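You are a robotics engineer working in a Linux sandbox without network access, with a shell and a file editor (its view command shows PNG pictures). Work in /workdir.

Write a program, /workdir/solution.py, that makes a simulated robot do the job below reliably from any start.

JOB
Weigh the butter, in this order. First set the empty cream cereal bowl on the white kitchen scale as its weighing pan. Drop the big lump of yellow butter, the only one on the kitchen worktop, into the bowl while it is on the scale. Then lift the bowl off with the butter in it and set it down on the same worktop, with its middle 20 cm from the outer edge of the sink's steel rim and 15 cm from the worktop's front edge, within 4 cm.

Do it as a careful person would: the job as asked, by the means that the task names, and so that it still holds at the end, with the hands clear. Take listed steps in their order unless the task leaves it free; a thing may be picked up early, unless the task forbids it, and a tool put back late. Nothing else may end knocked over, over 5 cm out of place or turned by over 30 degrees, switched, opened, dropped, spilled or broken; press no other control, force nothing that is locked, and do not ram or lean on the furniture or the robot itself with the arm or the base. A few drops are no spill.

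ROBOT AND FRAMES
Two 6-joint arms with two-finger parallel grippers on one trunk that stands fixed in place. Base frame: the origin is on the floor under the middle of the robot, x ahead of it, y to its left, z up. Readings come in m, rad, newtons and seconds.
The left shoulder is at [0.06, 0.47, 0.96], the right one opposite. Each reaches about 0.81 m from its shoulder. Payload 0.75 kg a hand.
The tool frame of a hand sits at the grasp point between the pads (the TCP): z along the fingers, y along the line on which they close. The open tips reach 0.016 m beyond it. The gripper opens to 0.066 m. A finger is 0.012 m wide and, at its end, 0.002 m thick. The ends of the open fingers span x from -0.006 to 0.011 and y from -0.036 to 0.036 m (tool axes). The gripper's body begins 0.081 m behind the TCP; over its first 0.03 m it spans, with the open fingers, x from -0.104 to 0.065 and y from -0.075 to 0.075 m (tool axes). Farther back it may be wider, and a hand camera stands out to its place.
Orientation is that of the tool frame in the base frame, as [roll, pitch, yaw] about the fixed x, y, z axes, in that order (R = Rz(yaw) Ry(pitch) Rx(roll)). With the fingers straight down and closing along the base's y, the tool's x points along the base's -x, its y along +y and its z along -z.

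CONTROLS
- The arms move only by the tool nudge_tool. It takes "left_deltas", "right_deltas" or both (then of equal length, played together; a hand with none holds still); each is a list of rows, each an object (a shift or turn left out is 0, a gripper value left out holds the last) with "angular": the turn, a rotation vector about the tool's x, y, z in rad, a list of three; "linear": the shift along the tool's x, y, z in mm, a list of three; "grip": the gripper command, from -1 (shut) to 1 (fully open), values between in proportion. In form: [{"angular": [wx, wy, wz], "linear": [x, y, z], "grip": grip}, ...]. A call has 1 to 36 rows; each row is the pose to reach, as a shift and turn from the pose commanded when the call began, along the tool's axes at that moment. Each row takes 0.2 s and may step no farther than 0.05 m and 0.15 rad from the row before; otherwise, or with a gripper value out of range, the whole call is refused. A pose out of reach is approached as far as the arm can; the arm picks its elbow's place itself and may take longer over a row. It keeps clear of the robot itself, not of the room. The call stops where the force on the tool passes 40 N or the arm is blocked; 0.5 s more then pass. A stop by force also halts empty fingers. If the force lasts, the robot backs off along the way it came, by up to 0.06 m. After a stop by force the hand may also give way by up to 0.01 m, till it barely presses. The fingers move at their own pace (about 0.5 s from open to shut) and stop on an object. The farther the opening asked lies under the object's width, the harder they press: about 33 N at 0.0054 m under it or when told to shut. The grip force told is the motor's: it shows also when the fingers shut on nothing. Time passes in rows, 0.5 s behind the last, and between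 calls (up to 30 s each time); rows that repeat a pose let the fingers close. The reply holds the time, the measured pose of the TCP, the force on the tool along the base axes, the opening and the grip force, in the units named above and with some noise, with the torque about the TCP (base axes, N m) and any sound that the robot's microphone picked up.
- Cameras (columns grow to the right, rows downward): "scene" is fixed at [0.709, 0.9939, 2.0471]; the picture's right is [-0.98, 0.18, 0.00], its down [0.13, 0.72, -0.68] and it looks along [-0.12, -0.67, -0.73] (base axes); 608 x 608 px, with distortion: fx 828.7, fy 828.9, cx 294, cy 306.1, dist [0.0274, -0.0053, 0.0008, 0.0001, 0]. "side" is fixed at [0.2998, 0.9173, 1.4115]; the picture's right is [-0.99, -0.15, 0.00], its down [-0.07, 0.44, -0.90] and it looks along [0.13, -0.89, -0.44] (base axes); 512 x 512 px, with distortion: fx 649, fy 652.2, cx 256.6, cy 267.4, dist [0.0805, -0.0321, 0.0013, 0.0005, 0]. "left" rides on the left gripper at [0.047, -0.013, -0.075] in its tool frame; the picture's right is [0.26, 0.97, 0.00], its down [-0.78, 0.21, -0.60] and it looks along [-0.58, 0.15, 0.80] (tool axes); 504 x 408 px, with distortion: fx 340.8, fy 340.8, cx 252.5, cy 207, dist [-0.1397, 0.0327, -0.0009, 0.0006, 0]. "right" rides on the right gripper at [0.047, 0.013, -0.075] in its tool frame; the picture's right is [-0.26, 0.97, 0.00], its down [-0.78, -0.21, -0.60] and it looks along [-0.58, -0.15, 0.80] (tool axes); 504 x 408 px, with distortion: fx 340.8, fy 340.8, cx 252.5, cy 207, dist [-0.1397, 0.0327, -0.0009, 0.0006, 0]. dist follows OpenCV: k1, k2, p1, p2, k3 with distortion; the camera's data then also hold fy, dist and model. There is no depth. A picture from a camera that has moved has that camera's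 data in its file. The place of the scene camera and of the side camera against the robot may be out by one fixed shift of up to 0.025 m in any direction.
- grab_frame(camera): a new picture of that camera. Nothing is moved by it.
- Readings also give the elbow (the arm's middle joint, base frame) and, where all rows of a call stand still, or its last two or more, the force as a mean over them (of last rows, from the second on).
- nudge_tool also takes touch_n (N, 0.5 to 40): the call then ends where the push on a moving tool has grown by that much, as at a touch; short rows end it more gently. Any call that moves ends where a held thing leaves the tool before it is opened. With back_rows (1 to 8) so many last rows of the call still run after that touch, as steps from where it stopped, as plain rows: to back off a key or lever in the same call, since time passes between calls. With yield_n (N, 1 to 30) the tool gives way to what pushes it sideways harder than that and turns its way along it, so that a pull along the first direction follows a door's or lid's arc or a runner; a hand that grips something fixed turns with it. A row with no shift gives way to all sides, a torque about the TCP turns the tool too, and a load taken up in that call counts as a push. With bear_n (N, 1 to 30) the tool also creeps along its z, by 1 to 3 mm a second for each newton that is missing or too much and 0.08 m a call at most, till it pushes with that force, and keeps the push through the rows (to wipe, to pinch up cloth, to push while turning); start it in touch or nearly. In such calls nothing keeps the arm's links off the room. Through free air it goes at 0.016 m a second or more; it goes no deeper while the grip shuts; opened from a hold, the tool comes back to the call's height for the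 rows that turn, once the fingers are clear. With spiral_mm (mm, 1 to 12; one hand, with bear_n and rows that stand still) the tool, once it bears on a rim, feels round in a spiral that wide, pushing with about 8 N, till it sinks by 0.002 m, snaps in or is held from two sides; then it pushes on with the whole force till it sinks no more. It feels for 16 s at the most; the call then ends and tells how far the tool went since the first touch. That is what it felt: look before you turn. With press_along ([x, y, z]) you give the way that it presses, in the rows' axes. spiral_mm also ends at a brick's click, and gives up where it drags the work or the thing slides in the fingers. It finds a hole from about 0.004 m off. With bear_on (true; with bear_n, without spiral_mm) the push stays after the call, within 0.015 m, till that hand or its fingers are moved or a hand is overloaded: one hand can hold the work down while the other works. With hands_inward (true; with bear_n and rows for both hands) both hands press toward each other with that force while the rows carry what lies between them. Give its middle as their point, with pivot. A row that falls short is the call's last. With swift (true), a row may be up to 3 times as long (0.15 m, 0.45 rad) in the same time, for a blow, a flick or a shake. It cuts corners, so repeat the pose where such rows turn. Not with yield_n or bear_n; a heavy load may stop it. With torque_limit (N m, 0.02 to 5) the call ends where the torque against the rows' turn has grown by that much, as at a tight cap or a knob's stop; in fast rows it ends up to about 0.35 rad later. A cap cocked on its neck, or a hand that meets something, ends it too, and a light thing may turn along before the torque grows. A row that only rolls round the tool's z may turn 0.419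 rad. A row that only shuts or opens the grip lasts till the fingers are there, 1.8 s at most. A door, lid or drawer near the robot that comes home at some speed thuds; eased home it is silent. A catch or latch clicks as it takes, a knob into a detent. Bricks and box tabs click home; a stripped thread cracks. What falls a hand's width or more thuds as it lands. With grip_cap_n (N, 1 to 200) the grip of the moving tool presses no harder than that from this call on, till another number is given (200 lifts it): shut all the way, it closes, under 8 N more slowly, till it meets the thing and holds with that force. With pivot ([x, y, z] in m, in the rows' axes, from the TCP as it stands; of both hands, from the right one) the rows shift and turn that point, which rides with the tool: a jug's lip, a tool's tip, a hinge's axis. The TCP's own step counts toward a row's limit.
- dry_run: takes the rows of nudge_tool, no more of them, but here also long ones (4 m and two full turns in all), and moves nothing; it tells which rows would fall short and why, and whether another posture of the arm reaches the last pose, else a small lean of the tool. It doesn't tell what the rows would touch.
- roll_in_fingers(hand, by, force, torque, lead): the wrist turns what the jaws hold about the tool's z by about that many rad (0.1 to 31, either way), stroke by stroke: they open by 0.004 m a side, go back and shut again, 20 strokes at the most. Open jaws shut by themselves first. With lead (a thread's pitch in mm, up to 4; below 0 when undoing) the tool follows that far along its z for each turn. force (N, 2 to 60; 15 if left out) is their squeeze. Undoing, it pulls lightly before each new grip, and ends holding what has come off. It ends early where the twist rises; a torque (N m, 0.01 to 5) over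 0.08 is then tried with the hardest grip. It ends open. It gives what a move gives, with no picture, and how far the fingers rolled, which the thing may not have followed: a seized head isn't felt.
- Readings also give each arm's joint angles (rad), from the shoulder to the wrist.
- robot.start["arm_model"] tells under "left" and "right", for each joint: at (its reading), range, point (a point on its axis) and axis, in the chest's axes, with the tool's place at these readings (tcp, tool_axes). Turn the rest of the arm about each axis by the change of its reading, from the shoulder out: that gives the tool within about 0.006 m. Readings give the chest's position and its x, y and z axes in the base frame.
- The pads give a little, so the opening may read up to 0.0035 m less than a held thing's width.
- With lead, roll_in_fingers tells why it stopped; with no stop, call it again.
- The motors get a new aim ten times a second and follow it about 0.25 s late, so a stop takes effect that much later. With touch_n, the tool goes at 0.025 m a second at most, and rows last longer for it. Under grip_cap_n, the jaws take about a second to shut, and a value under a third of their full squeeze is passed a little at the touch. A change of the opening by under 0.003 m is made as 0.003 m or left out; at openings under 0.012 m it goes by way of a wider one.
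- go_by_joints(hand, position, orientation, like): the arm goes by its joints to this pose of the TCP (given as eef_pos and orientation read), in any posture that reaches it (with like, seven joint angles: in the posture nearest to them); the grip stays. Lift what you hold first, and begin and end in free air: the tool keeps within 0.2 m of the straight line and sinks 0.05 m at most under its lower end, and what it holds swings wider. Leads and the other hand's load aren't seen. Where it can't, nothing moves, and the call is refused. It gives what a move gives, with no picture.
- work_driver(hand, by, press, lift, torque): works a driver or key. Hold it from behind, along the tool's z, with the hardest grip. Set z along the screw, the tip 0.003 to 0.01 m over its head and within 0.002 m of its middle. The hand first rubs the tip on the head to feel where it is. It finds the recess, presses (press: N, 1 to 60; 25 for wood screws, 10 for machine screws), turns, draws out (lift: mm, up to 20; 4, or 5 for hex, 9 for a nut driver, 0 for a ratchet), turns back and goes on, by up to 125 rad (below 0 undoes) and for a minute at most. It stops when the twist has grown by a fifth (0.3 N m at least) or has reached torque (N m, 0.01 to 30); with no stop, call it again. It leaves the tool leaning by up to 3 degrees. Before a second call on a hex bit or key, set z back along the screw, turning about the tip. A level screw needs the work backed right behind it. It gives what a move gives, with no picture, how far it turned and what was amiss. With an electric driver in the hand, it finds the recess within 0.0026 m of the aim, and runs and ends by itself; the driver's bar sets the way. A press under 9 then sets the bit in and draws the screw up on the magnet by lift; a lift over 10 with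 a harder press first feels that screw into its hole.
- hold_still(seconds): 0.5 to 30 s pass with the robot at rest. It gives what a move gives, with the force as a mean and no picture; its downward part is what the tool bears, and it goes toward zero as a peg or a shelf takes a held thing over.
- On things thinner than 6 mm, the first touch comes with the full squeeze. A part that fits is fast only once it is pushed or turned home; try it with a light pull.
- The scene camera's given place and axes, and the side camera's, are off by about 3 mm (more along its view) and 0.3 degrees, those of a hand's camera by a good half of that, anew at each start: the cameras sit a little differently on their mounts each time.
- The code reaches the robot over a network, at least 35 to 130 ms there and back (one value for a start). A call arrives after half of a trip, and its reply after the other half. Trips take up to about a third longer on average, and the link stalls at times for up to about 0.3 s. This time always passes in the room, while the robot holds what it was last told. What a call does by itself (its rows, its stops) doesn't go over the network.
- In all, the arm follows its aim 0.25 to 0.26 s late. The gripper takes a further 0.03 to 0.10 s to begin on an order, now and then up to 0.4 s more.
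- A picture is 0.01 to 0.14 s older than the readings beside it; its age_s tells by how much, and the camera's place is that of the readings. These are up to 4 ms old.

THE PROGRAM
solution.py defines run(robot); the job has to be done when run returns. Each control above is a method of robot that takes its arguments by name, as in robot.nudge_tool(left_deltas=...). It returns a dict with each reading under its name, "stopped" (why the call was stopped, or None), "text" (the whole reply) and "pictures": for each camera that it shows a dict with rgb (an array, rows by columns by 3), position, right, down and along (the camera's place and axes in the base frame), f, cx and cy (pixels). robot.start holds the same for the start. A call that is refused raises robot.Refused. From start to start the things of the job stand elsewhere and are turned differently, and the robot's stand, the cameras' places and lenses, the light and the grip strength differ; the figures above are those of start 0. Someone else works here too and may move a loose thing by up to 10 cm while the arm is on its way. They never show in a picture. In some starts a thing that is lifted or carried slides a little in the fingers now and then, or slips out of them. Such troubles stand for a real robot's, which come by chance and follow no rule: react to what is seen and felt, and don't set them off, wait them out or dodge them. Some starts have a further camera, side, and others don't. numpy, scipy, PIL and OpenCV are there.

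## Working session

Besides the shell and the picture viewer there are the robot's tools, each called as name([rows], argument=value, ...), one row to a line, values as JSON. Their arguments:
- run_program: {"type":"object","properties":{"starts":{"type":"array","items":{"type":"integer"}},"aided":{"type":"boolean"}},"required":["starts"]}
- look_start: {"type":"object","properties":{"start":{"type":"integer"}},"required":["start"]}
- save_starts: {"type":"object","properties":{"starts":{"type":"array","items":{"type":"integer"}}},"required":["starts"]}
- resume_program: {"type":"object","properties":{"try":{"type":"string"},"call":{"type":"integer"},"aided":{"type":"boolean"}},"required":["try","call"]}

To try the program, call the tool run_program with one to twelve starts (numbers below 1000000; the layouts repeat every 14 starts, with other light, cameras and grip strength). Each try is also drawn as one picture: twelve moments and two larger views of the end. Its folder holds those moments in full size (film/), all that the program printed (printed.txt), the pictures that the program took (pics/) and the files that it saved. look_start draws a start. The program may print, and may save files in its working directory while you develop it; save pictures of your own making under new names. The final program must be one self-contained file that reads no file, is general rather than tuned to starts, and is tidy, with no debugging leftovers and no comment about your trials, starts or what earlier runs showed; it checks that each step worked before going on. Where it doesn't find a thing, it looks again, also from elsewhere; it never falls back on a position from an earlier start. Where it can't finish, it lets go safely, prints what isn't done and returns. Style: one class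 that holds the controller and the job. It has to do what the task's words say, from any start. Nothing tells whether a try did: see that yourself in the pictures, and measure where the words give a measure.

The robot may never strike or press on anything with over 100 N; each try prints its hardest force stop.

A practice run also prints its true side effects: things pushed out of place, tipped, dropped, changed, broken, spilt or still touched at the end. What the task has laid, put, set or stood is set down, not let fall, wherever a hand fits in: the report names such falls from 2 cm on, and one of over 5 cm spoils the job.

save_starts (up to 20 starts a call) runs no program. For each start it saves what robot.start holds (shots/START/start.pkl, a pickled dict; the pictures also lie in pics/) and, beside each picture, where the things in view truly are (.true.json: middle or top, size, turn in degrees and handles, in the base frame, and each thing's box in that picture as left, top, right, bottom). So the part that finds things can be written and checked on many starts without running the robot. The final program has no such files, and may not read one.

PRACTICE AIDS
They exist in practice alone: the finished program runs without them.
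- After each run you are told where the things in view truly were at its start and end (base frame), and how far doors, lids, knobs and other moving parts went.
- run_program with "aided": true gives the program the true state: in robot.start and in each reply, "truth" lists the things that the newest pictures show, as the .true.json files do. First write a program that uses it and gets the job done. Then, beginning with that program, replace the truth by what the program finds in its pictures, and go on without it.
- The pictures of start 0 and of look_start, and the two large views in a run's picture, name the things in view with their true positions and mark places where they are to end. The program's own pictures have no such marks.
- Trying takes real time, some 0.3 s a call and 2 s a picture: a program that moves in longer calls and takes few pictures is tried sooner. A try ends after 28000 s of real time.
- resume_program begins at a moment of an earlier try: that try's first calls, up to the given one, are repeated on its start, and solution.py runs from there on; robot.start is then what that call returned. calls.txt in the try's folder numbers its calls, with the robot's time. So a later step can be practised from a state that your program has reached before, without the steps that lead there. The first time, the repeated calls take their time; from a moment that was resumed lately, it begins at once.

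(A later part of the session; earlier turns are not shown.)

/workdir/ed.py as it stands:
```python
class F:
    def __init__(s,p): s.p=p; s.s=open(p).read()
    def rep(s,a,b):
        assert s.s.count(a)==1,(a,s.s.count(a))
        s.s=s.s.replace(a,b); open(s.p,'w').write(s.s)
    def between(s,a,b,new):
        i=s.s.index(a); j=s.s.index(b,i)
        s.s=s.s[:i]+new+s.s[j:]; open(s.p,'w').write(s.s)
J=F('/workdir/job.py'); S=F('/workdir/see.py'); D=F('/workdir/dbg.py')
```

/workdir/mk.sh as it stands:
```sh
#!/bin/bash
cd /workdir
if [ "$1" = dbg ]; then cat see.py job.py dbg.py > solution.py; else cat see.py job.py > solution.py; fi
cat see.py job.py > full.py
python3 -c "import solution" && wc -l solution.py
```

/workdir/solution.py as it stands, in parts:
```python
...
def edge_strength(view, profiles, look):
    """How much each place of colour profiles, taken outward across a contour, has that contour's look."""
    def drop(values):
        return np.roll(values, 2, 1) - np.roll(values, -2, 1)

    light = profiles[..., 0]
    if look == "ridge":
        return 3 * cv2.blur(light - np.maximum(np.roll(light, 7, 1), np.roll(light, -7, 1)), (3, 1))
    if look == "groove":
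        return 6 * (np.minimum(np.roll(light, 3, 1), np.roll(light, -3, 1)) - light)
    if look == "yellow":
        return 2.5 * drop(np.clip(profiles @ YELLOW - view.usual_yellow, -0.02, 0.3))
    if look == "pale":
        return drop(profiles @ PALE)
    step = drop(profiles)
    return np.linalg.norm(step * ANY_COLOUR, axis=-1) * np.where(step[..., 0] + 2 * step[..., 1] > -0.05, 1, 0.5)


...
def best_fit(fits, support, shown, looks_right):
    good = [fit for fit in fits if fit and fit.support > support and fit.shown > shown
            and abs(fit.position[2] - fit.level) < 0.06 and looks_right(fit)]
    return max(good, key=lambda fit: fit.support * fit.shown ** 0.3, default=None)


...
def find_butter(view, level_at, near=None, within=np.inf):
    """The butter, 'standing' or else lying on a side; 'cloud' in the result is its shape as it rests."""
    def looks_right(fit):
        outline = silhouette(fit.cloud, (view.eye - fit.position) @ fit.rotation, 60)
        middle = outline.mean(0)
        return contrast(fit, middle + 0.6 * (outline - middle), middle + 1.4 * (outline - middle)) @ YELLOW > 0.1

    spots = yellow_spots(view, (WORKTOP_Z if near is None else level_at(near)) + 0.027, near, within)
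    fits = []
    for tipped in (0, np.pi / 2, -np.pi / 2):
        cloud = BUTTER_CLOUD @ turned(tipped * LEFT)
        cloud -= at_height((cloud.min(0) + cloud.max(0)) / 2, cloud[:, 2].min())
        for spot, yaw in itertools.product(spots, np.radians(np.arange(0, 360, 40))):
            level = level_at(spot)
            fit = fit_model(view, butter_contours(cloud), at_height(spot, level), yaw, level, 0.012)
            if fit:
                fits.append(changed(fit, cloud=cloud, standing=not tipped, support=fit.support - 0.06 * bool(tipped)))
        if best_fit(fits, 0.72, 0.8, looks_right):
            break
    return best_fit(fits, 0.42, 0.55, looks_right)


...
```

run_program(starts=[12,13,3,9,0,10], aided=true)

```text
start 12: the program ran to its end; ended at 167 s after 163 calls; force stops 0; side effects: none; picture: runs/011_start12/film.png
truly, at the start (base frame, m): cereal bowl middle [0.54, 0.223, 0.944], turned 177.0 degrees; kitchen scale pan top [0.518, -0.02, 0.928], turned -90.0 degrees; butter piece middle [0.374, -0.208, 0.939], turned -71.0 degrees; right kitchen unit worktop top [0.588, -0.247, 0.91], turned -90.0 degrees; tea towel middle [0.45, -0.382, 0.913], its own corners [[0.617, -0.496, 0.911], [0.615, -0.491, 0.913], [0.608, -0.492, 0.914], [0.604, -0.492, 0.916]], 26% lying open; cake tin middle [0.5, -0.68, 0.947], turned 90.0 degrees; oven mode dial middle [0.265, 0.155, 0.806], turned to 0.0 degrees (shut 0.0, open 270.0); kitchen scale tare button middle [0.414, -0.075, 0.929], slid to -0.0 (shut 0.0, open 0.002); kitchen scale middle [0.5, -0.02, 0.919], turned -90.0 degrees
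truly, at the end (base frame, m): cereal bowl middle [0.435, 0.182, 0.944], turned 179.0 degrees; kitchen scale pan top [0.518, -0.02, 0.928], turned -90.0 degrees; butter piece middle [0.439, 0.186, 0.947], turned -35.0 degrees; right kitchen unit worktop top [0.588, -0.247, 0.91], turned -90.0 degrees; tea towel middle [0.45, -0.382, 0.913], its own corners [[0.617, -0.496, 0.911], [0.615, -0.491, 0.913], [0.608, -0.492, 0.914], [0.604, -0.492, 0.916]], 26% lying open; cake tin middle [0.5, -0.68, 0.947], turned 90.0 degrees; sieve middle [0.72, -0.38, 0.956], turned 90.0 degrees; tap spout middle [0.75, 0.65, 1.182], turned to 0.0 degrees (shut 0.0, open 60.0); kitchen scale tare button middle [0.414, -0.075, 0.929], slid to -0.0 (shut 0.0, open 0.002)
truly, parts that move: oven mode dial turns from 0 (shut) to 270 (open) degrees: 0 at the start, 0 to 0 on the way, 0 at the end; kitchen scale tare button slides from 0 (shut) to 2 (open) mm: -0 at the start, -0 to -0 on the way, -0 at the end; oven temperature dial turns from 0 (shut) to 260 (open) degrees: 0 at the start, 0 to 0 on the way, 0 at the end; tap spout turns from 0 (shut) to 60 (open) degrees: 0 at the start, 0 to 0 on the way, 0 at the end
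Done: the bowl with the butter stands 0.8 cm from its place.

start 13: the program ran to its end; ended at 171 s after 163 calls; force stops 0; side effects: none; picture: runs/011_start13/film.png
truly, at the start (base frame, m): cereal bowl middle [0.508, 0.228, 0.944], turned -146.0 degrees; kitchen scale pan top [0.518, -0.02, 0.928], turned -90.0 degrees; butter piece middle [0.334, -0.174, 0.939], turned -11.0 degrees; right kitchen unit worktop top [0.588, -0.247, 0.91], turned -90.0 degrees; tea towel middle [0.45, -0.382, 0.913], its own corners [[0.617, -0.496, 0.911], [0.615, -0.491, 0.913], [0.608, -0.492, 0.914], [0.604, -0.492, 0.916]], 26% lying open; oven mode dial middle [0.265, 0.155, 0.806], turned to 0.0 degrees (shut 0.0, open 270.0); cake tin middle [0.5, -0.68, 0.947], turned 90.0 degrees; kitchen scale tare button middle [0.414, -0.075, 0.929], slid to -0.0 (shut 0.0, open 0.002); kitchen scale middle [0.5, -0.02, 0.919], turned -90.0 degrees
truly, at the end (base frame, m): cereal bowl middle [0.43, 0.179, 0.944], turned -149.0 degrees; kitchen scale pan top [0.518, -0.02, 0.928], turned -90.0 degrees; butter piece middle [0.436, 0.185, 0.947], turned -36.0 degrees; right kitchen unit worktop top [0.588, -0.247, 0.91], turned -90.0 degrees; tea towel middle [0.45, -0.382, 0.913], its own corners [[0.617, -0.496, 0.911], [0.615, -0.491, 0.913], [0.608, -0.492, 0.914], [0.604, -0.492, 0.916]], 26% lying open; cake tin middle [0.5, -0.68, 0.947], turned 90.0 degrees; sieve middle [0.72, -0.38, 0.956], turned 90.0 degrees; kitchen scale tare button middle [0.414, -0.075, 0.929], slid to -0.0 (shut 0.0, open 0.002)
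truly, parts that move: oven mode dial turns from 0 (shut) to 270 (open) degrees: 0 at the start, 0 to 0 on the way, 0 at the end; kitchen scale tare button slides from 0 (shut) to 2 (open) mm: -0 at the start, -0 to -0 on the way, -0 at the end; oven temperature dial turns from 0 (shut) to 260 (open) degrees: 0 at the start, 0 to 0 on the way, 0 at the end; oven door turns from 0 (shut) to 88 (open) degrees: -0 at the start, -0 to -0 on the way, -0 at the end
Done: the bowl with the butter stands 0.4 cm from its place.

start 3: the program ran to its end; ended at 168 s after 164 calls; force stops 0; side effects: none; picture: runs/011_start3/film.png
truly, at the start (base frame, m): cereal bowl middle [0.703, 0.324, 0.944], turned -107.0 degrees; kitchen scale pan top [0.518, 0.08, 0.928], turned -90.0 degrees; butter piece middle [0.445, -0.071, 0.939], turned -74.0 degrees; right kitchen unit worktop top [0.588, -0.147, 0.91], turned -90.0 degrees; cake tin middle [0.5, -0.58, 0.947], turned 90.0 degrees; tea towel middle [0.45, -0.282, 0.913], its own corners [[0.617, -0.396, 0.911], [0.615, -0.391, 0.913], [0.608, -0.392, 0.914], [0.604, -0.392, 0.916]], 26% lying open; oven mode dial middle [0.265, 0.255, 0.806], turned to 0.0 degrees (shut 0.0, open 270.0); kitchen scale tare button middle [0.414, 0.025, 0.929], slid to -0.0 (shut 0.0, open 0.002); kitchen scale middle [0.5, 0.08, 0.919], turned -90.0 degrees
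truly, at the end (base frame, m): cereal bowl middle [0.425, 0.281, 0.944], turned -105.0 degrees; kitchen scale pan top [0.518, 0.08, 0.928], turned -90.0 degrees; butter piece middle [0.427, 0.289, 0.947], turned -12.0 degrees; right kitchen unit worktop top [0.588, -0.147, 0.91], turned -90.0 degrees; tea towel middle [0.45, -0.282, 0.913], its own corners [[0.617, -0.396, 0.911], [0.615, -0.391, 0.913], [0.608, -0.392, 0.914], [0.604, -0.392, 0.916]], 26% lying open; cake tin middle [0.5, -0.58, 0.947], turned 90.0 degrees; sieve middle [0.72, -0.28, 0.956], turned 90.0 degrees; kitchen scale tare button middle [0.414, 0.025, 0.929], slid to -0.0 (shut 0.0, open 0.002); oven mode dial middle [0.265, 0.255, 0.806], turned to 0.0 degrees (shut 0.0, open 270.0)
truly, parts that move: oven mode dial turns from 0 (shut) to 270 (open) degrees: 0 at the start, 0 to 0 on the way, 0 at the end; kitchen scale tare button slides from 0 (shut) to 2 (open) mm: -0 at the start, -0 to -0 on the way, -0 at the end; oven temperature dial turns from 0 (shut) to 260 (open) degrees: 0 at the start, 0 to 0 on the way, 0 at the end
Done: the bowl with the butter stands 0.2 cm from its place.

start 9: the program ran to its end; ended at 177 s after 171 calls; force stops 0; side effects: none; picture: runs/011_start9/film.png
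truly, at the start (base frame, m): cereal bowl middle [0.706, 0.324, 0.944], turned -89.0 degrees; kitchen scale pan top [0.568, 0.03, 0.928], turned -90.0 degrees; butter piece middle [0.42, -0.182, 0.939], turned -3.0 degrees; right kitchen unit worktop top [0.638, -0.197, 0.91], turned -90.0 degrees; tea towel middle [0.5, -0.332, 0.913], its own corners [[0.667, -0.446, 0.911], [0.665, -0.441, 0.913], [0.658, -0.442, 0.914], [0.654, -0.442, 0.916]], 26% lying open; cake tin middle [0.55, -0.63, 0.947], turned 90.0 degrees
truly, at the end (base frame, m): cereal bowl middle [0.48, 0.232, 0.944], turned -101.0 degrees; kitchen scale pan top [0.568, 0.03, 0.928], turned -90.0 degrees; butter piece middle [0.488, 0.215, 0.933], turned -12.0 degrees; right kitchen unit worktop top [0.638, -0.197, 0.91], turned -90.0 degrees; tea towel middle [0.5, -0.332, 0.913], its own corners [[0.667, -0.446, 0.911], [0.665, -0.441, 0.913], [0.658, -0.442, 0.914], [0.654, -0.442, 0.916]], 26% lying open; cake tin middle [0.55, -0.63, 0.947], turned 90.0 degrees; sieve middle [0.77, -0.33, 0.956], turned 90.0 degrees; tap spout middle [0.8, 0.7, 1.182], turned to 0.0 degrees (shut 0.0, open 60.0); kitchen scale tare button middle [0.464, -0.025, 0.929], slid to -0.0 (shut 0.0, open 0.002)
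truly, parts that move: kitchen scale tare button slides from 0 (shut) to 2 (open) mm: -0 at the start, -0 to -0 on the way, -0 at the end; oven mode dial turns from 0 (shut) to 270 (open) degrees: 0 at the start, 0 to 0 on the way, 0 at the end; tap lever turns from 0 (shut) to 40 (open) degrees: -0 at the start, -0 to -0 on the way, -0 at the end; tap spout turns from 0 (shut) to 60 (open) degrees: 0 at the start, 0 to 0 on the way, 0 at the end; oven temperature dial turns from 0 (shut) to 260 (open) degrees: 0 at the start, 0 to 0 on the way, 0 at the end
Done: the bowl with the butter stands 0.6 cm from its place.

start 0: the program ran to its end; ended at 178 s after 166 calls; force stops 0; side effects: none; picture: runs/011_start0/film.png
truly, at the start (base frame, m): cereal bowl middle [0.539, 0.235, 0.944], turned 163.0 degrees; kitchen scale pan top [0.568, 0.03, 0.928], turned -90.0 degrees; butter piece middle [0.365, -0.099, 0.939], turned -145.0 degrees; right kitchen unit worktop top [0.638, -0.197, 0.91], turned -90.0 degrees; tea towel middle [0.5, -0.332, 0.913], its own corners [[0.667, -0.446, 0.911], [0.665, -0.441, 0.913], [0.658, -0.442, 0.914], [0.654, -0.442, 0.916]], 26% lying open; cake tin middle [0.55, -0.63, 0.947], turned 90.0 degrees; oven mode dial middle [0.315, 0.205, 0.806], turned to 0.0 degrees (shut 0.0, open 270.0); kitchen scale tare button middle [0.464, -0.025, 0.929], slid to -0.0 (shut 0.0, open 0.002); kitchen scale middle [0.55, 0.03, 0.919], turned -90.0 degrees
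truly, at the end (base frame, m): cereal bowl middle [0.478, 0.235, 0.944], turned 163.0 degrees; kitchen scale pan top [0.568, 0.03, 0.928], turned -90.0 degrees; butter piece middle [0.465, 0.214, 0.95], turned 146.0 degrees; right kitchen unit worktop top [0.638, -0.197, 0.91], turned -90.0 degrees; tea towel middle [0.5, -0.332, 0.913], its own corners [[0.667, -0.446, 0.911], [0.665, -0.441, 0.913], [0.658, -0.442, 0.914], [0.654, -0.442, 0.916]], 26% lying open; cake tin middle [0.55, -0.63, 0.947], turned 90.0 degrees; sieve middle [0.77, -0.33, 0.956], turned 90.0 degrees; kitchen scale tare button middle [0.464, -0.025, 0.929], slid to -0.0 (shut 0.0, open 0.002); oven mode dial middle [0.315, 0.205, 0.806], turned to 0.0 degrees (shut 0.0, open 270.0)
truly, parts that move: oven mode dial turns from 0 (shut) to 270 (open) degrees: 0 at the start, 0 to 0 on the way, 0 at the end; kitchen scale tare button slides from 0 (shut) to 2 (open) mm: -0 at the start, -0 to -0 on the way, -0 at the end; tap spout turns from 0 (shut) to 60 (open) degrees: 0 at the start, 0 to 0 on the way, 0 at the end; oven temperature dial turns from 0 (shut) to 260 (open) degrees: 0 at the start, 0 to 0 on the way, 0 at the end; oven door turns from 0 (shut) to 88 (open) degrees: -0 at the start, -0 to -0 on the way, -0 at the end
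Done: the bowl with the butter stands 0.4 cm from its place.

start 10: the program ran to its end; ended at 172 s after 165 calls; force stops 0; side effects: none; picture: runs/011_start10/film.png
truly, at the start (base frame, m): cereal bowl middle [0.638, 0.139, 0.944], turned -96.0 degrees; kitchen scale pan top [0.518, -0.12, 0.928], turned -90.0 degrees; butter piece middle [0.528, -0.314, 0.939], turned -71.0 degrees; right kitchen unit worktop top [0.588, -0.347, 0.91], turned -90.0 degrees; kitchen scale tare button middle [0.414, -0.175, 0.929], slid to -0.0 (shut 0.0, open 0.002); kitchen scale middle [0.5, -0.12, 0.919], turned -90.0 degrees; oven mode dial middle [0.265, 0.055, 0.806], turned to 0.0 degrees (shut 0.0, open 270.0); oven temperature dial middle [0.265, -0.285, 0.806], turned to 0.0 degrees (shut 0.0, open 260.0); bar of soap middle [0.46, 0.96, 0.925], turned 100.0 degrees
truly, at the end (base frame, m): cereal bowl middle [0.428, 0.069, 0.944], turned -112.0 degrees; kitchen scale pan top [0.518, -0.12, 0.928], turned -90.0 degrees; butter piece middle [0.429, 0.078, 0.947], turned -46.0 degrees; right kitchen unit worktop top [0.588, -0.347, 0.91], turned -90.0 degrees; tea towel middle [0.45, -0.482, 0.913], its own corners [[0.617, -0.596, 0.911], [0.615, -0.591, 0.913], [0.609, -0.592, 0.914], [0.604, -0.592, 0.916]], 26% lying open; cake tin middle [0.5, -0.78, 0.947], turned 90.0 degrees; sieve middle [0.72, -0.48, 0.956], turned 90.0 degrees; kitchen scale tare button middle [0.414, -0.175, 0.929], slid to -0.0 (shut 0.0, open 0.002); tap spout middle [0.75, 0.55, 1.182], turned to 0.0 degrees (shut 0.0, open 60.0)
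truly, parts that move: kitchen scale tare button slides from 0 (shut) to 2 (open) mm: -0 at the start, -0 to -0 on the way, -0 at the end; oven mode dial turns from 0 (shut) to 270 (open) degrees: 0 at the start, 0 to 0 on the way, 0 at the end; oven temperature dial turns from 0 (shut) to 260 (open) degrees: 0 at the start, 0 to 0 on the way, 0 at the end; tap spout turns from 0 (shut) to 60 (open) degrees: 0 at the start, 0 to 0 on the way, 0 at the end; tap lever turns from 0 (shut) to 40 (open) degrees: -0 at the start, -0 to -0 on the way, -0 at the end
Done: the bowl with the butter stands 0.6 cm from its place.
```

```bash
cd /workdir && python3 sm.py 011; python3 t11.py 011; cat sm.py; cat dbg.py
```

```text
011_start0 L0 Fmax34 stops[] | z0,28,44,49,43,43,40,40,42,42 t2 | z23,45,41,47,48,46,45,47,47,50,47 t1 | pan [6,4] [3,4] end [-2,5]
011_start3 L3 Fmax36 stops[] | z0,19,37,45,37,41,45,41,40,39,39,38,39 t6 | z18,37,44,42,43,42,42,46,41 t3 | pan [1,9] [-2,8] end [-5,1]
011_start9 L9 Fmax34 stops[] | z9,21,40,43,41,39,40,39,39,42,40,38,39 t2 | z22,42,41,44,45,46,48,50,47,46 t2 | pan [3,2] [0,-1] end [0,2]
011_start10 L10 Fmax37 stops[] | z7,23,45,42,45,46,44,44,46,46 t17 | z21,37,36,41,43,43,44,43,47 t7 | pan [-21,15] [-21,15] end [-2,-11]
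011_start12 L12 Fmax31 stops[] | z1,29,44,49,44,43,45,44,44,43,42 t9 | z21,35,41,45,46,46,46,46,43,45,46 t5 | pan [6,-1] [6,-1] end [5,2]
011_start13 L13 Fmax31 stops[] | z-0,24,40,43,40,41,38,37,39,36,39 t9 | z18,32,40,49,49,46,47,49,49,50,48 t7 | pan [-7,0] [-6,0] end [0,-1]
011_start0 46 lean fwd/side 0.5/-1.9 0.1/-1.2 0.3/-0.8 | level r67 h44 | fit r67 h44 lean26 | t1 dr0 dz1 op8.2
011_start0 167 lean fwd/side -0.4/-1.4 -0.4/-1.4 | level r69 h40 | fit r68 h40 lean25 | t0 dr-1 dz0 op8.6
011_start10 59 lean fwd/side 0.1/-2.3 -0.1/-2.0 0.1/-1.8 | level r67 h41 | fit r67 h41 lean30 | t5 dr0 dz3 op9.6
011_start10 172 lean fwd/side -0.6/-2.5 -0.6/-2.6 -0.7/-2.4 | level r69 h41 | fit r69 h42 lean37 | t7 dr-2 dz4 op11.7
011_start12 47 lean fwd/side 2.4/3.5 2.0/4.1 1.9/3.9 | level r65 h47 | fit r66 h45 lean28 | t8 dr-2 dz4 op9.5
011_start12 161 lean fwd/side 1.7/4.0 1.5/4.3 1.8/4.2 | level r65 h46 | fit r66 h44 lean27 | t4 dr-1 dz2 op8.8
011_start13 46 lean fwd/side 3.0/2.3 2.7/1.6 0.3/0.5 | level r66 h45 | fit r67 h44 lean26 | t11 dr-7 dz6 op9.0
011_start13 160 lean fwd/side 2.4/2.6 2.3/2.6 2.2/2.6 | level r63 h47 | fit r65 h44 lean29 | t6 dr-2 dz4 op9.0
011_start3 47 lean fwd/side -1.5/2.2 -1.7/4.1 -2.9/1.2 | level r72 h40 | fit r69 h44 lean23 | t7 dr-5 dz4 op9.0
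011_start3 166 lean fwd/side -1.3/3.8 -1.4/3.9 -1.5/4.0 | level r70 h41 | fit r69 h43 lean24 | t3 dr-1 dz2 op9.4
011_start9 50 lean fwd/side -1.0/2.1 -1.0/2.2 -1.5/1.9 | level r68 h42 | fit r67 h44 lean24 | t1 dr2 dz1 op9.6
011_start9 169 lean fwd/side -1.2/1.5 -1.3/1.5 -1.4/1.5 | level r69 h42 | fit r68 h44 lean24 | t1 dr1 dz1 op9.0
import sys,glob,os,lg,numpy as np
from scipy.spatial.transform import Rotation as Rot
mm=lg.mm
for d in sorted(glob.glob(f'runs/{sys.argv[1]}_*'),key=lambda s:int(s.split('start')[1])):
    r=os.path.basename(d); L=lg.load(r); log=L['log']; out=[]
    N=[e for e in log if e['kind']=='nudge_tool']
    fmax=max(np.linalg.norm(e['reply'][('left' if 'left_deltas' in e['kw'] else 'right')+'_wrist_force']) for e in N)
    stops=[(e['n'],'left' if 'left the tool' in str(e['reply']['stopped']) else 'F' if e['reply']['stopped'] else 'short') for e in N if e['reply']['stopped'] or 'short' in e['reply']['text']]
    s=f"{r} L{int(r.split('start')[1])%14} Fmax{fmax:.0f} stops{stops}"
    if 'truth' in L['start']:
        segs=[];cur=None
        for e in N:
            T=e['truth']
            if e['tags'][-2:]==['move_bowl','take']: cur=[];segs.append(cur)
            elif e['tags'][-2:]==['move_bowl','move']: cur.append((lg.foot(T,'cereal bowl'),T['cereal bowl']['tilt']))
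        for c in segs:
            if c: s+=' | z'+','.join(f"{(p[2]-.91)*1000-34*(1-np.cos(np.radians(t)))*-1-34*np.sin(np.radians(t)):.0f}" for p,t in c)+f" t{max(t for p,t in c)}"
        sv=[e for e in log if e['kind']=='survey']
        s+=' | pan '+' '.join(mm((lg.foot(e['truth'],'cereal bowl')-lg.pan(e['truth']))[:2]) for e in sv[1:-1])
        e=sv[-1]; s+=' end '+mm((lg.foot(e['truth'],'cereal bowl')-lg.pan(e['truth'])-[-.088,.2,0])[:2])
    print(s)


# ---- development log
import pickle, sys, traceback
_plain_run = run
DEBUG_SHOTS = ("take", "let_go", "lower", "back_off")


def run(robot):
    log, truth = [], {}
    job = None

    class Proxy:
        start = robot.start
        Refused = robot.Refused

        def __getattr__(self, name):
            def call(**kw):
                tags = [f.name for f in traceback.extract_stack()[:-1] if hasattr(ButterWeigher, f.name) and f.name not in ("run", "play", "send", "look")]
                r = getattr(robot, name)(**kw)
                for t in r.get("truth", []):
                    truth[t["name"]] = t
                if name == "nudge_tool" and "truth" in robot.start and job.state.get("dbg", True) and (tags[-1] in ("take", "open_to") and "go_to_lookout" not in tags or tags[-2:] == ["move_bowl", "move"]):
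                    for t in robot.grab_frame(camera="scene").get("truth", []):
                        truth[t["name"]] = t
                log.append(dict(kind=name, tags=tags, kw=kw, reply={k: v for k, v in r.items() if k not in ("pictures", "truth")}, pic=r.get("pictures") or None,
                                truth=dict(truth), aim=dict(job.aim), n=len(log)))
                return r
            return call

    def strip(f):
        return f and {k: v for k, v in vars(f).items() if k not in ("view", "cloud")}

    def wrap(name):
        inner = globals()[name]
        def outer(view, *a, **k):
            f = inner(view, *a, **k)
            log.append(dict(kind=name, eye=view.eye, fit=f if isinstance(f, bool) else strip(f), truth=dict(truth), n=len(log)))
            return f
        globals()[name] = outer
    for name in ("find_bowl", "find_butter", "find_scale", "find_goal", "shows_butter_in"):
        wrap(name)
    for t in robot.start.get("truth", []):
        truth[t["name"]] = t
    job = ButterWeigher(Proxy())
    survey = job.survey
    def logged_survey():
        survey()
        log.append(dict(kind="survey", scale=strip(job.scale), bowl=strip(job.bowl), butter=strip(job.butter), goal=strip(job.goal), filled=job.filled, truth=dict(truth), n=len(log)))
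    job.survey = logged_survey
    try:
        job.run()
    finally:
        pickle.dump(dict(log=log, start={k: v for k, v in robot.start.items()}), open("log.pkl", "wb"))
```

View /workdir/runs/011_start0/film.png

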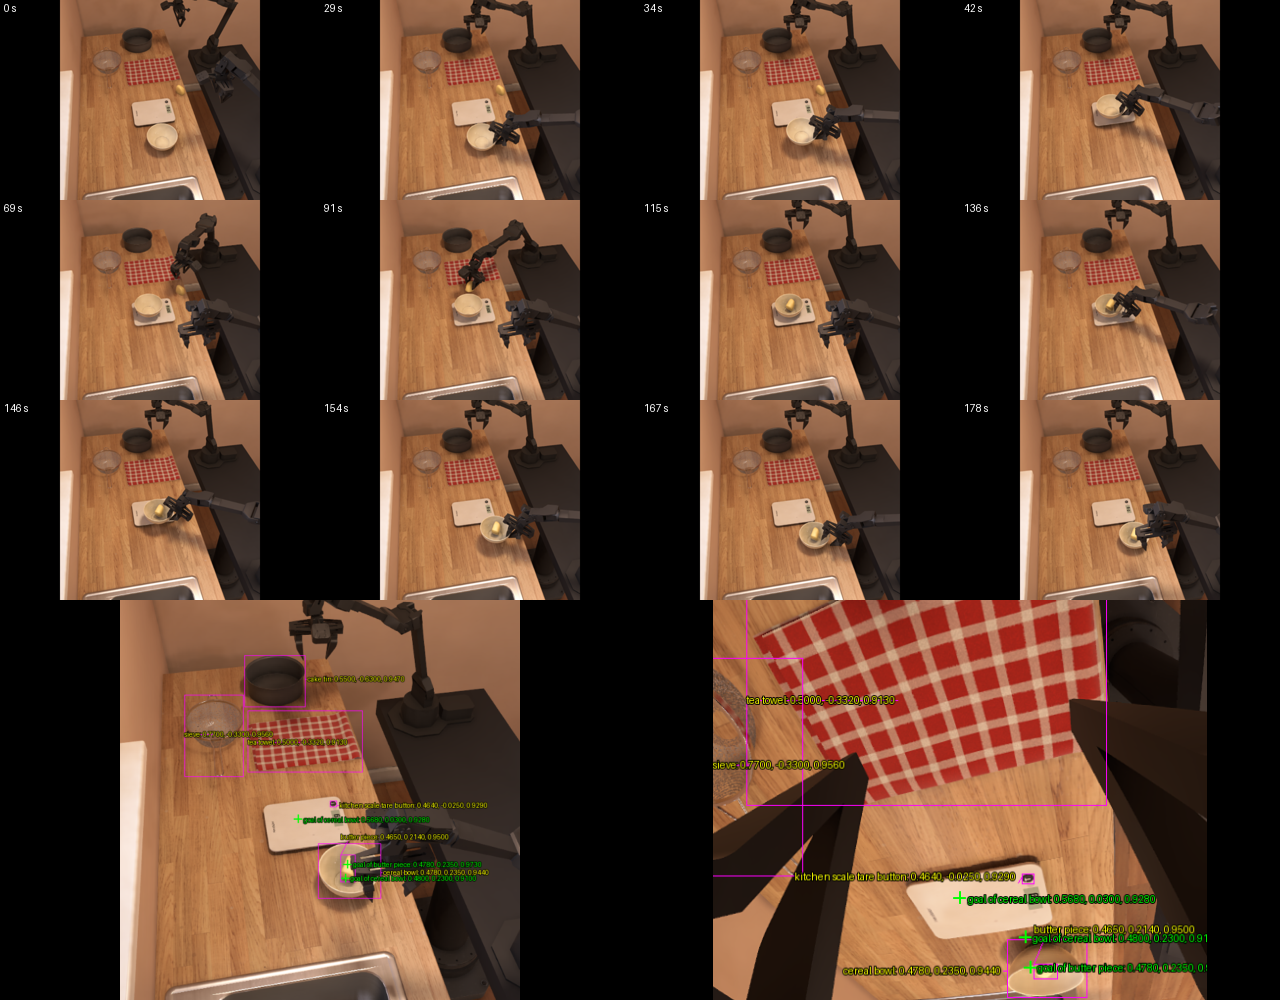

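```bash
cd /workdir && cat t19.py; echo ------; cat t18.py; echo -----; cat lg.py | head -60
```

```text
exec(open('t17.py').read().split("K=[")[0])
import full
src=open('full.py').read()
VAR=[('3 * cv2.blur','3 * cv2.blur'),('3 * cv2.blur','2 * cv2.blur'),('3 * cv2.blur','1.3 * cv2.blur'),('[0.97, 0.97, 1.015]','[0.96, 0.96, 1.015]'),('[0.97, 0.97, 1.015]','[0.965, 0.965, 1.025]')]
MODS=[]
for a,b in VAR:
    m={}; assert a in src; exec(src.replace(a,b).replace('best_fit(fits, 0.55,','best_fit(fits, 0.35,'),m); MODS.append(m)
K=VAR
def variant(c):
    v=make_view(c['pic'],False); la=level(c); out=[]
    for m in MODS:
        f=m['find_bowl'](v,la,c['near'],.14)
        out.append(f and (c['tcp']+turned(-f.lean)@(f.position-c['tcp']),f.lean,f.support))
    return out
exec("if __name__"+open('t17.py').read().split("if __name__")[1])
------
import lg, numpy as np, full, glob, os, sys
from multiprocessing import Pool
def one(r):
    log=lg.load(r)['log']; out=[]
    for i,e in enumerate(log):
        if e['kind']=='grab_frame' and 'survey' in e['tags']:
            cam=e['kw']['camera']; T=e['truth']; pan=lg.pan(T); v=full.make_view(e['pic'][cam],cam in('scene','side'))
            def la(p):
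                x,y,_=np.abs(p-pan+[.018,0,0]); return .91+.018*(x<.11 and y<.085)
            b=full.find_bowl(v,la); tb=lg.foot(T,'cereal bowl'); tu=lg.foot(T,'butter piece')
            w=full.without(v,full.placed(b,full.BOWL_CLOUD)) if b else v
            u=full.find_butter(w,la); inb=full.apart(tb,tu)<.05
            out.append((r,i,cam,b and full.apart(b.position,tb),inb,u and (full.apart(u.position,tu),u.position.round(3).tolist(),round(u.support,2))))
    return out
if __name__=='__main__':
    R=sum(Pool(8).map(one,[os.path.basename(d) for a in sys.argv[1:] for d in sorted(glob.glob(f'runs/{a}_*'))]),[])
    for cam in('scene','side','left','right'):
        X=[x for x in R if x[2]==cam]
        print(cam,len(X),'bowl none',sum(x[3] is None for x in X),'wrong',[(x[0],x[1]) for x in X if x[3] and x[3]>.06],'| butter none',sum(x[5] is None for x in X if not x[4]),'of',sum(not x[4] for x in X),'wrong',[(x[0],x[1],x[5][1:]) for x in X if x[5] and x[5][0]>.06])
    print('true butter supports',np.percentile([x[5][2] for x in R if x[5] and x[5][0]<.06 and not x[4]],[0,2,5,10,50]))
    print('bowl none',[(x[0][4:],x[1],x[2],bool(x[4])) for x in R if x[3] is None])
-----
import pickle,sys,numpy as np
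from scipy.spatial.transform import Rotation as Rot
np.set_printoptions(precision=0,suppress=True,linewidth=220)
def load(r): return pickle.load(open(f'runs/{r}/log.pkl','rb'))
mm=lambda a:str((np.array(a)*1000).round().astype(int).tolist()).replace(' ','')
def foot(T,n):
    if n not in T: return np.zeros(3)
    return np.array(T[n]['centre'])-[0,0,{'cereal bowl':.034,'butter piece':.029,'kitchen scale':.009}[n]]
def pan(T): return np.array(T['kitchen scale pan']['top']) if 'kitchen scale pan' in T else np.zeros(3)
def show(r,a=0,b=10**6,kinds=None,tag=None):
    call=0
    for e in load(r)['log']:
        k=e['kind']; T=e['truth']
        if not a<=e['n']<b or (kinds and k not in kinds): continue
        if k=='nudge_tool':
            if tag and not any(t in e['tags'] for t in tag): continue
            h='left' if 'left_deltas' in e['kw'] else 'right'; R=e['reply']; rows=e['kw'][h+'_deltas']
            p0,F0=e['aim'][h]; aim=p0+F0@np.array(rows[-1].get('linear',[0,0,0]))/1000
            p=np.array(R[h+'_eef_pos']); F=Rot.from_euler('xyz',R[h+'_orientation']).as_matrix()
            s=f"{e['n']} {'.'.join(e['tags'][-2:])} {h[0]} r{len(rows)} p{mm(p)} e{mm(p-aim)} lean{np.degrees(np.arccos(-F[2,2])):.0f} F{np.linalg.norm(R[h+'_wrist_force']):.0f} q3 {R[h+'_joint angles'][3]:.2f} op{R[h+'_opening']*1000:.1f}"
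            if (e['tags'][-1] in('take','open_to') or e['tags'][-2:]==['move_bowl','move']) and T: s+=f" | bowl{mm(foot(T,'cereal bowl'))} t{T['cereal bowl']['tilt']} but{mm(foot(T,'butter piece'))} t{T['butter piece']['tilt']}"
            if R['stopped'] or 'short' in R['text']: s+=' !!'+str(R['stopped'])[:90]+(' SHORT' if 'short' in R['text'] else '')
            print(s)
        elif k in('find_bowl','find_butter','find_scale','find_goal'):
            f=e['fit']; n={'find_bowl':'cereal bowl','find_butter':'butter piece','find_scale':'kitchen scale'}.get(k)
            ref=(foot(T,n) if n and n!='kitchen scale' else pan(T)-[.018,0,.018] if n else pan(T)+[-.088,.2,-.018]) if T else 0
            print(f"{e['n']}    {k} eye{mm(e['eye'])}",None if not f else f"d{mm(f['position']-ref)}"+(f" s{f['support']:.2f} sh{f['shown']:.2f}" if n else '')+(f" stand{int(f['standing'])}" if 'standing' in f else ''))
        elif k=='shows_butter_in': print(e['n'],'   in',mm(e['eye']),e['fit'])
        elif k=='survey':
            print(e['n'],'SURVEY',{n:e[n] and mm(e[n]['position']) for n in('scale','bowl','butter','goal')},e['filled'],'| true',T and (mm(pan(T)),mm(foot(T,'cereal bowl')),mm(foot(T,'butter piece'))))
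if __name__=='__main__':
    a=sys.argv
    show(a[1],int(a[2]) if len(a)>2 else 0,int(a[3]) if len(a)>3 else 10**6,a[4].split(',') if len(a)>4 and a[4]!='-' else None,a[5].split(',') if len(a)>5 else None)
```

```bash
cd /workdir && cat t17.py; nproc; time python3 t19.py 009 010 011 2>&1 | tail -30
```

```text
import lg, numpy as np, full, pickle, itertools, time, sys
from full import *
from t12 import level, draw, cases
from multiprocessing import Pool
C=cases(['005','006','007','009','010'])
logs={r:lg.load(r)['log'] for r in {c['r'] for c in C}}
for c in C: c['tcp']=np.array([e for e in logs[c['r']][:c['i']] if e['kind']=='nudge_tool'][-1]['reply']['left_eef_pos'])
del logs
plain=full.edge_strength; plainc=full.bowl_contours; P={}
def es(view,profiles,look):
    if look=='ridge':
        light=cv2.blur(profiles[...,0],(3,1)); a,b=np.roll(light,P['k'],1),np.roll(light,-P['k'],1)
        return P['g']*(light-(np.maximum(a,b) if P['m'] else (a+b)/2))
    return plain(view,profiles,look)

def bc(eye):
    c=plainc(eye)
    near=((eye-BOWL_RIM)*(unit(BOWL_RIM*LEVEL)-0.25*UP)).sum(1)>0
    c[0]=(BOWL_RIM,~near,'edge')
    if P['g']: c.append((circle(P['r'],P['h']),near,'ridge'))
    return c
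K=[None,None,None]
def variant(c):
    v=make_view(c['pic'],False); la=level(c); out=[]
    for k in K:
        if k: P.update(k)
        full.bowl_contours=bc if k else plainc
        f=find_bowl(v,la,c['near'],.14)
        out.append(f and (c['tcp']+turned(-f.lean)@(f.position-c['tcp']),f.lean,f.support))
    return out
if __name__=='__main__':
    bf=full.best_fit
    full.best_fit=lambda fits,s,sh,l: bf(fits,.35,sh,l)
    R=Pool(8).map(variant,C); D=[]
    for key,grp in itertools.groupby(zip(C,R),lambda x:(x[0]['r'],x[0]['k'])):
        grp=list(grp)[-3:]
        if len(grp)<3 or any(not x for c,r in grp for x in r) or apart(grp[0][1][2][0],grp[2][1][2][0])>.02 or (key[0]=='007_start10' and key[1]>3): continue
        ref=np.median([x[0] for c,r in grp[:2] for x in r[1:]],0); h=unit((ref-[.06,.47,0])*LEVEL); n=np.cos(.45)*h+np.sin(.45)*UP
        D.append([[(x[0]-ref)@n*1000 for x in r] for c,r in grp])
    D=np.array(D); np.set_printoptions(precision=1)
    for j,k in enumerate(K): print(k,'mean',D[:,:,j].mean(0),'sd',D[:,:,j].std(0),'max',np.abs(D[:,:,j]).max(0),np.percentile([r[j][2] for r in R if r[j]],[2,10,50]).round(2).tolist())
    print(len(D))
2
('3 * cv2.blur', '3 * cv2.blur') mean [0.2 0.3 0.2] sd [0.6 0.6 1.5] max [2.2 1.6 5.6] [0.58, 0.64, 0.74]
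('3 * cv2.blur', '2 * cv2.blur') mean [0.3 0.3 0.1] sd [0.4 0.6 1.4] max [1.6 1.5 5.5] [0.57, 0.63, 0.73]
('3 * cv2.blur', '1.3 * cv2.blur') mean [0.3 0.3 0.1] sd [0.5 0.5 1.3] max [1.4 1.8 3.8] [0.57, 0.62, 0.71]
('[0.97, 0.97, 1.015]', '[0.96, 0.96, 1.015]') mean [-0.6 -0.4 -0.1] sd [0.4 1.1 1.5] max [1.4 5.8 6. ] [0.59, 0.64, 0.73]
('[0.97, 0.97, 1.015]', '[0.965, 0.965, 1.025]') mean [-0.6 -0.2 -0.3] sd [0.7 0.3 1.5] max [2.2 1.5 5.5] [0.57, 0.63, 0.73]
38
real	2m44.541s
user	5m19.472s
sys	0m3.959s
```

```bash
cd /workdir && python3 - <<'E'
from ed import *
S.rep("return 3 * cv2.blur(light","return 2 * cv2.blur(light")
S.rep("best_fit(fits, 0.42, 0.55, looks_right)","best_fit(fits, 0.47, 0.55, looks_right)")
E
./mk.sh dbg; grep -n "2 \* cv2.blur\|0.47, 0.55" solution.py
```

```text
963 solution.py
280:        return 2 * cv2.blur(light - np.maximum(np.roll(light, 7, 1), np.roll(light, -7, 1)), (3, 1))
446:    return best_fit(fits, 0.47, 0.55, looks_right)
```

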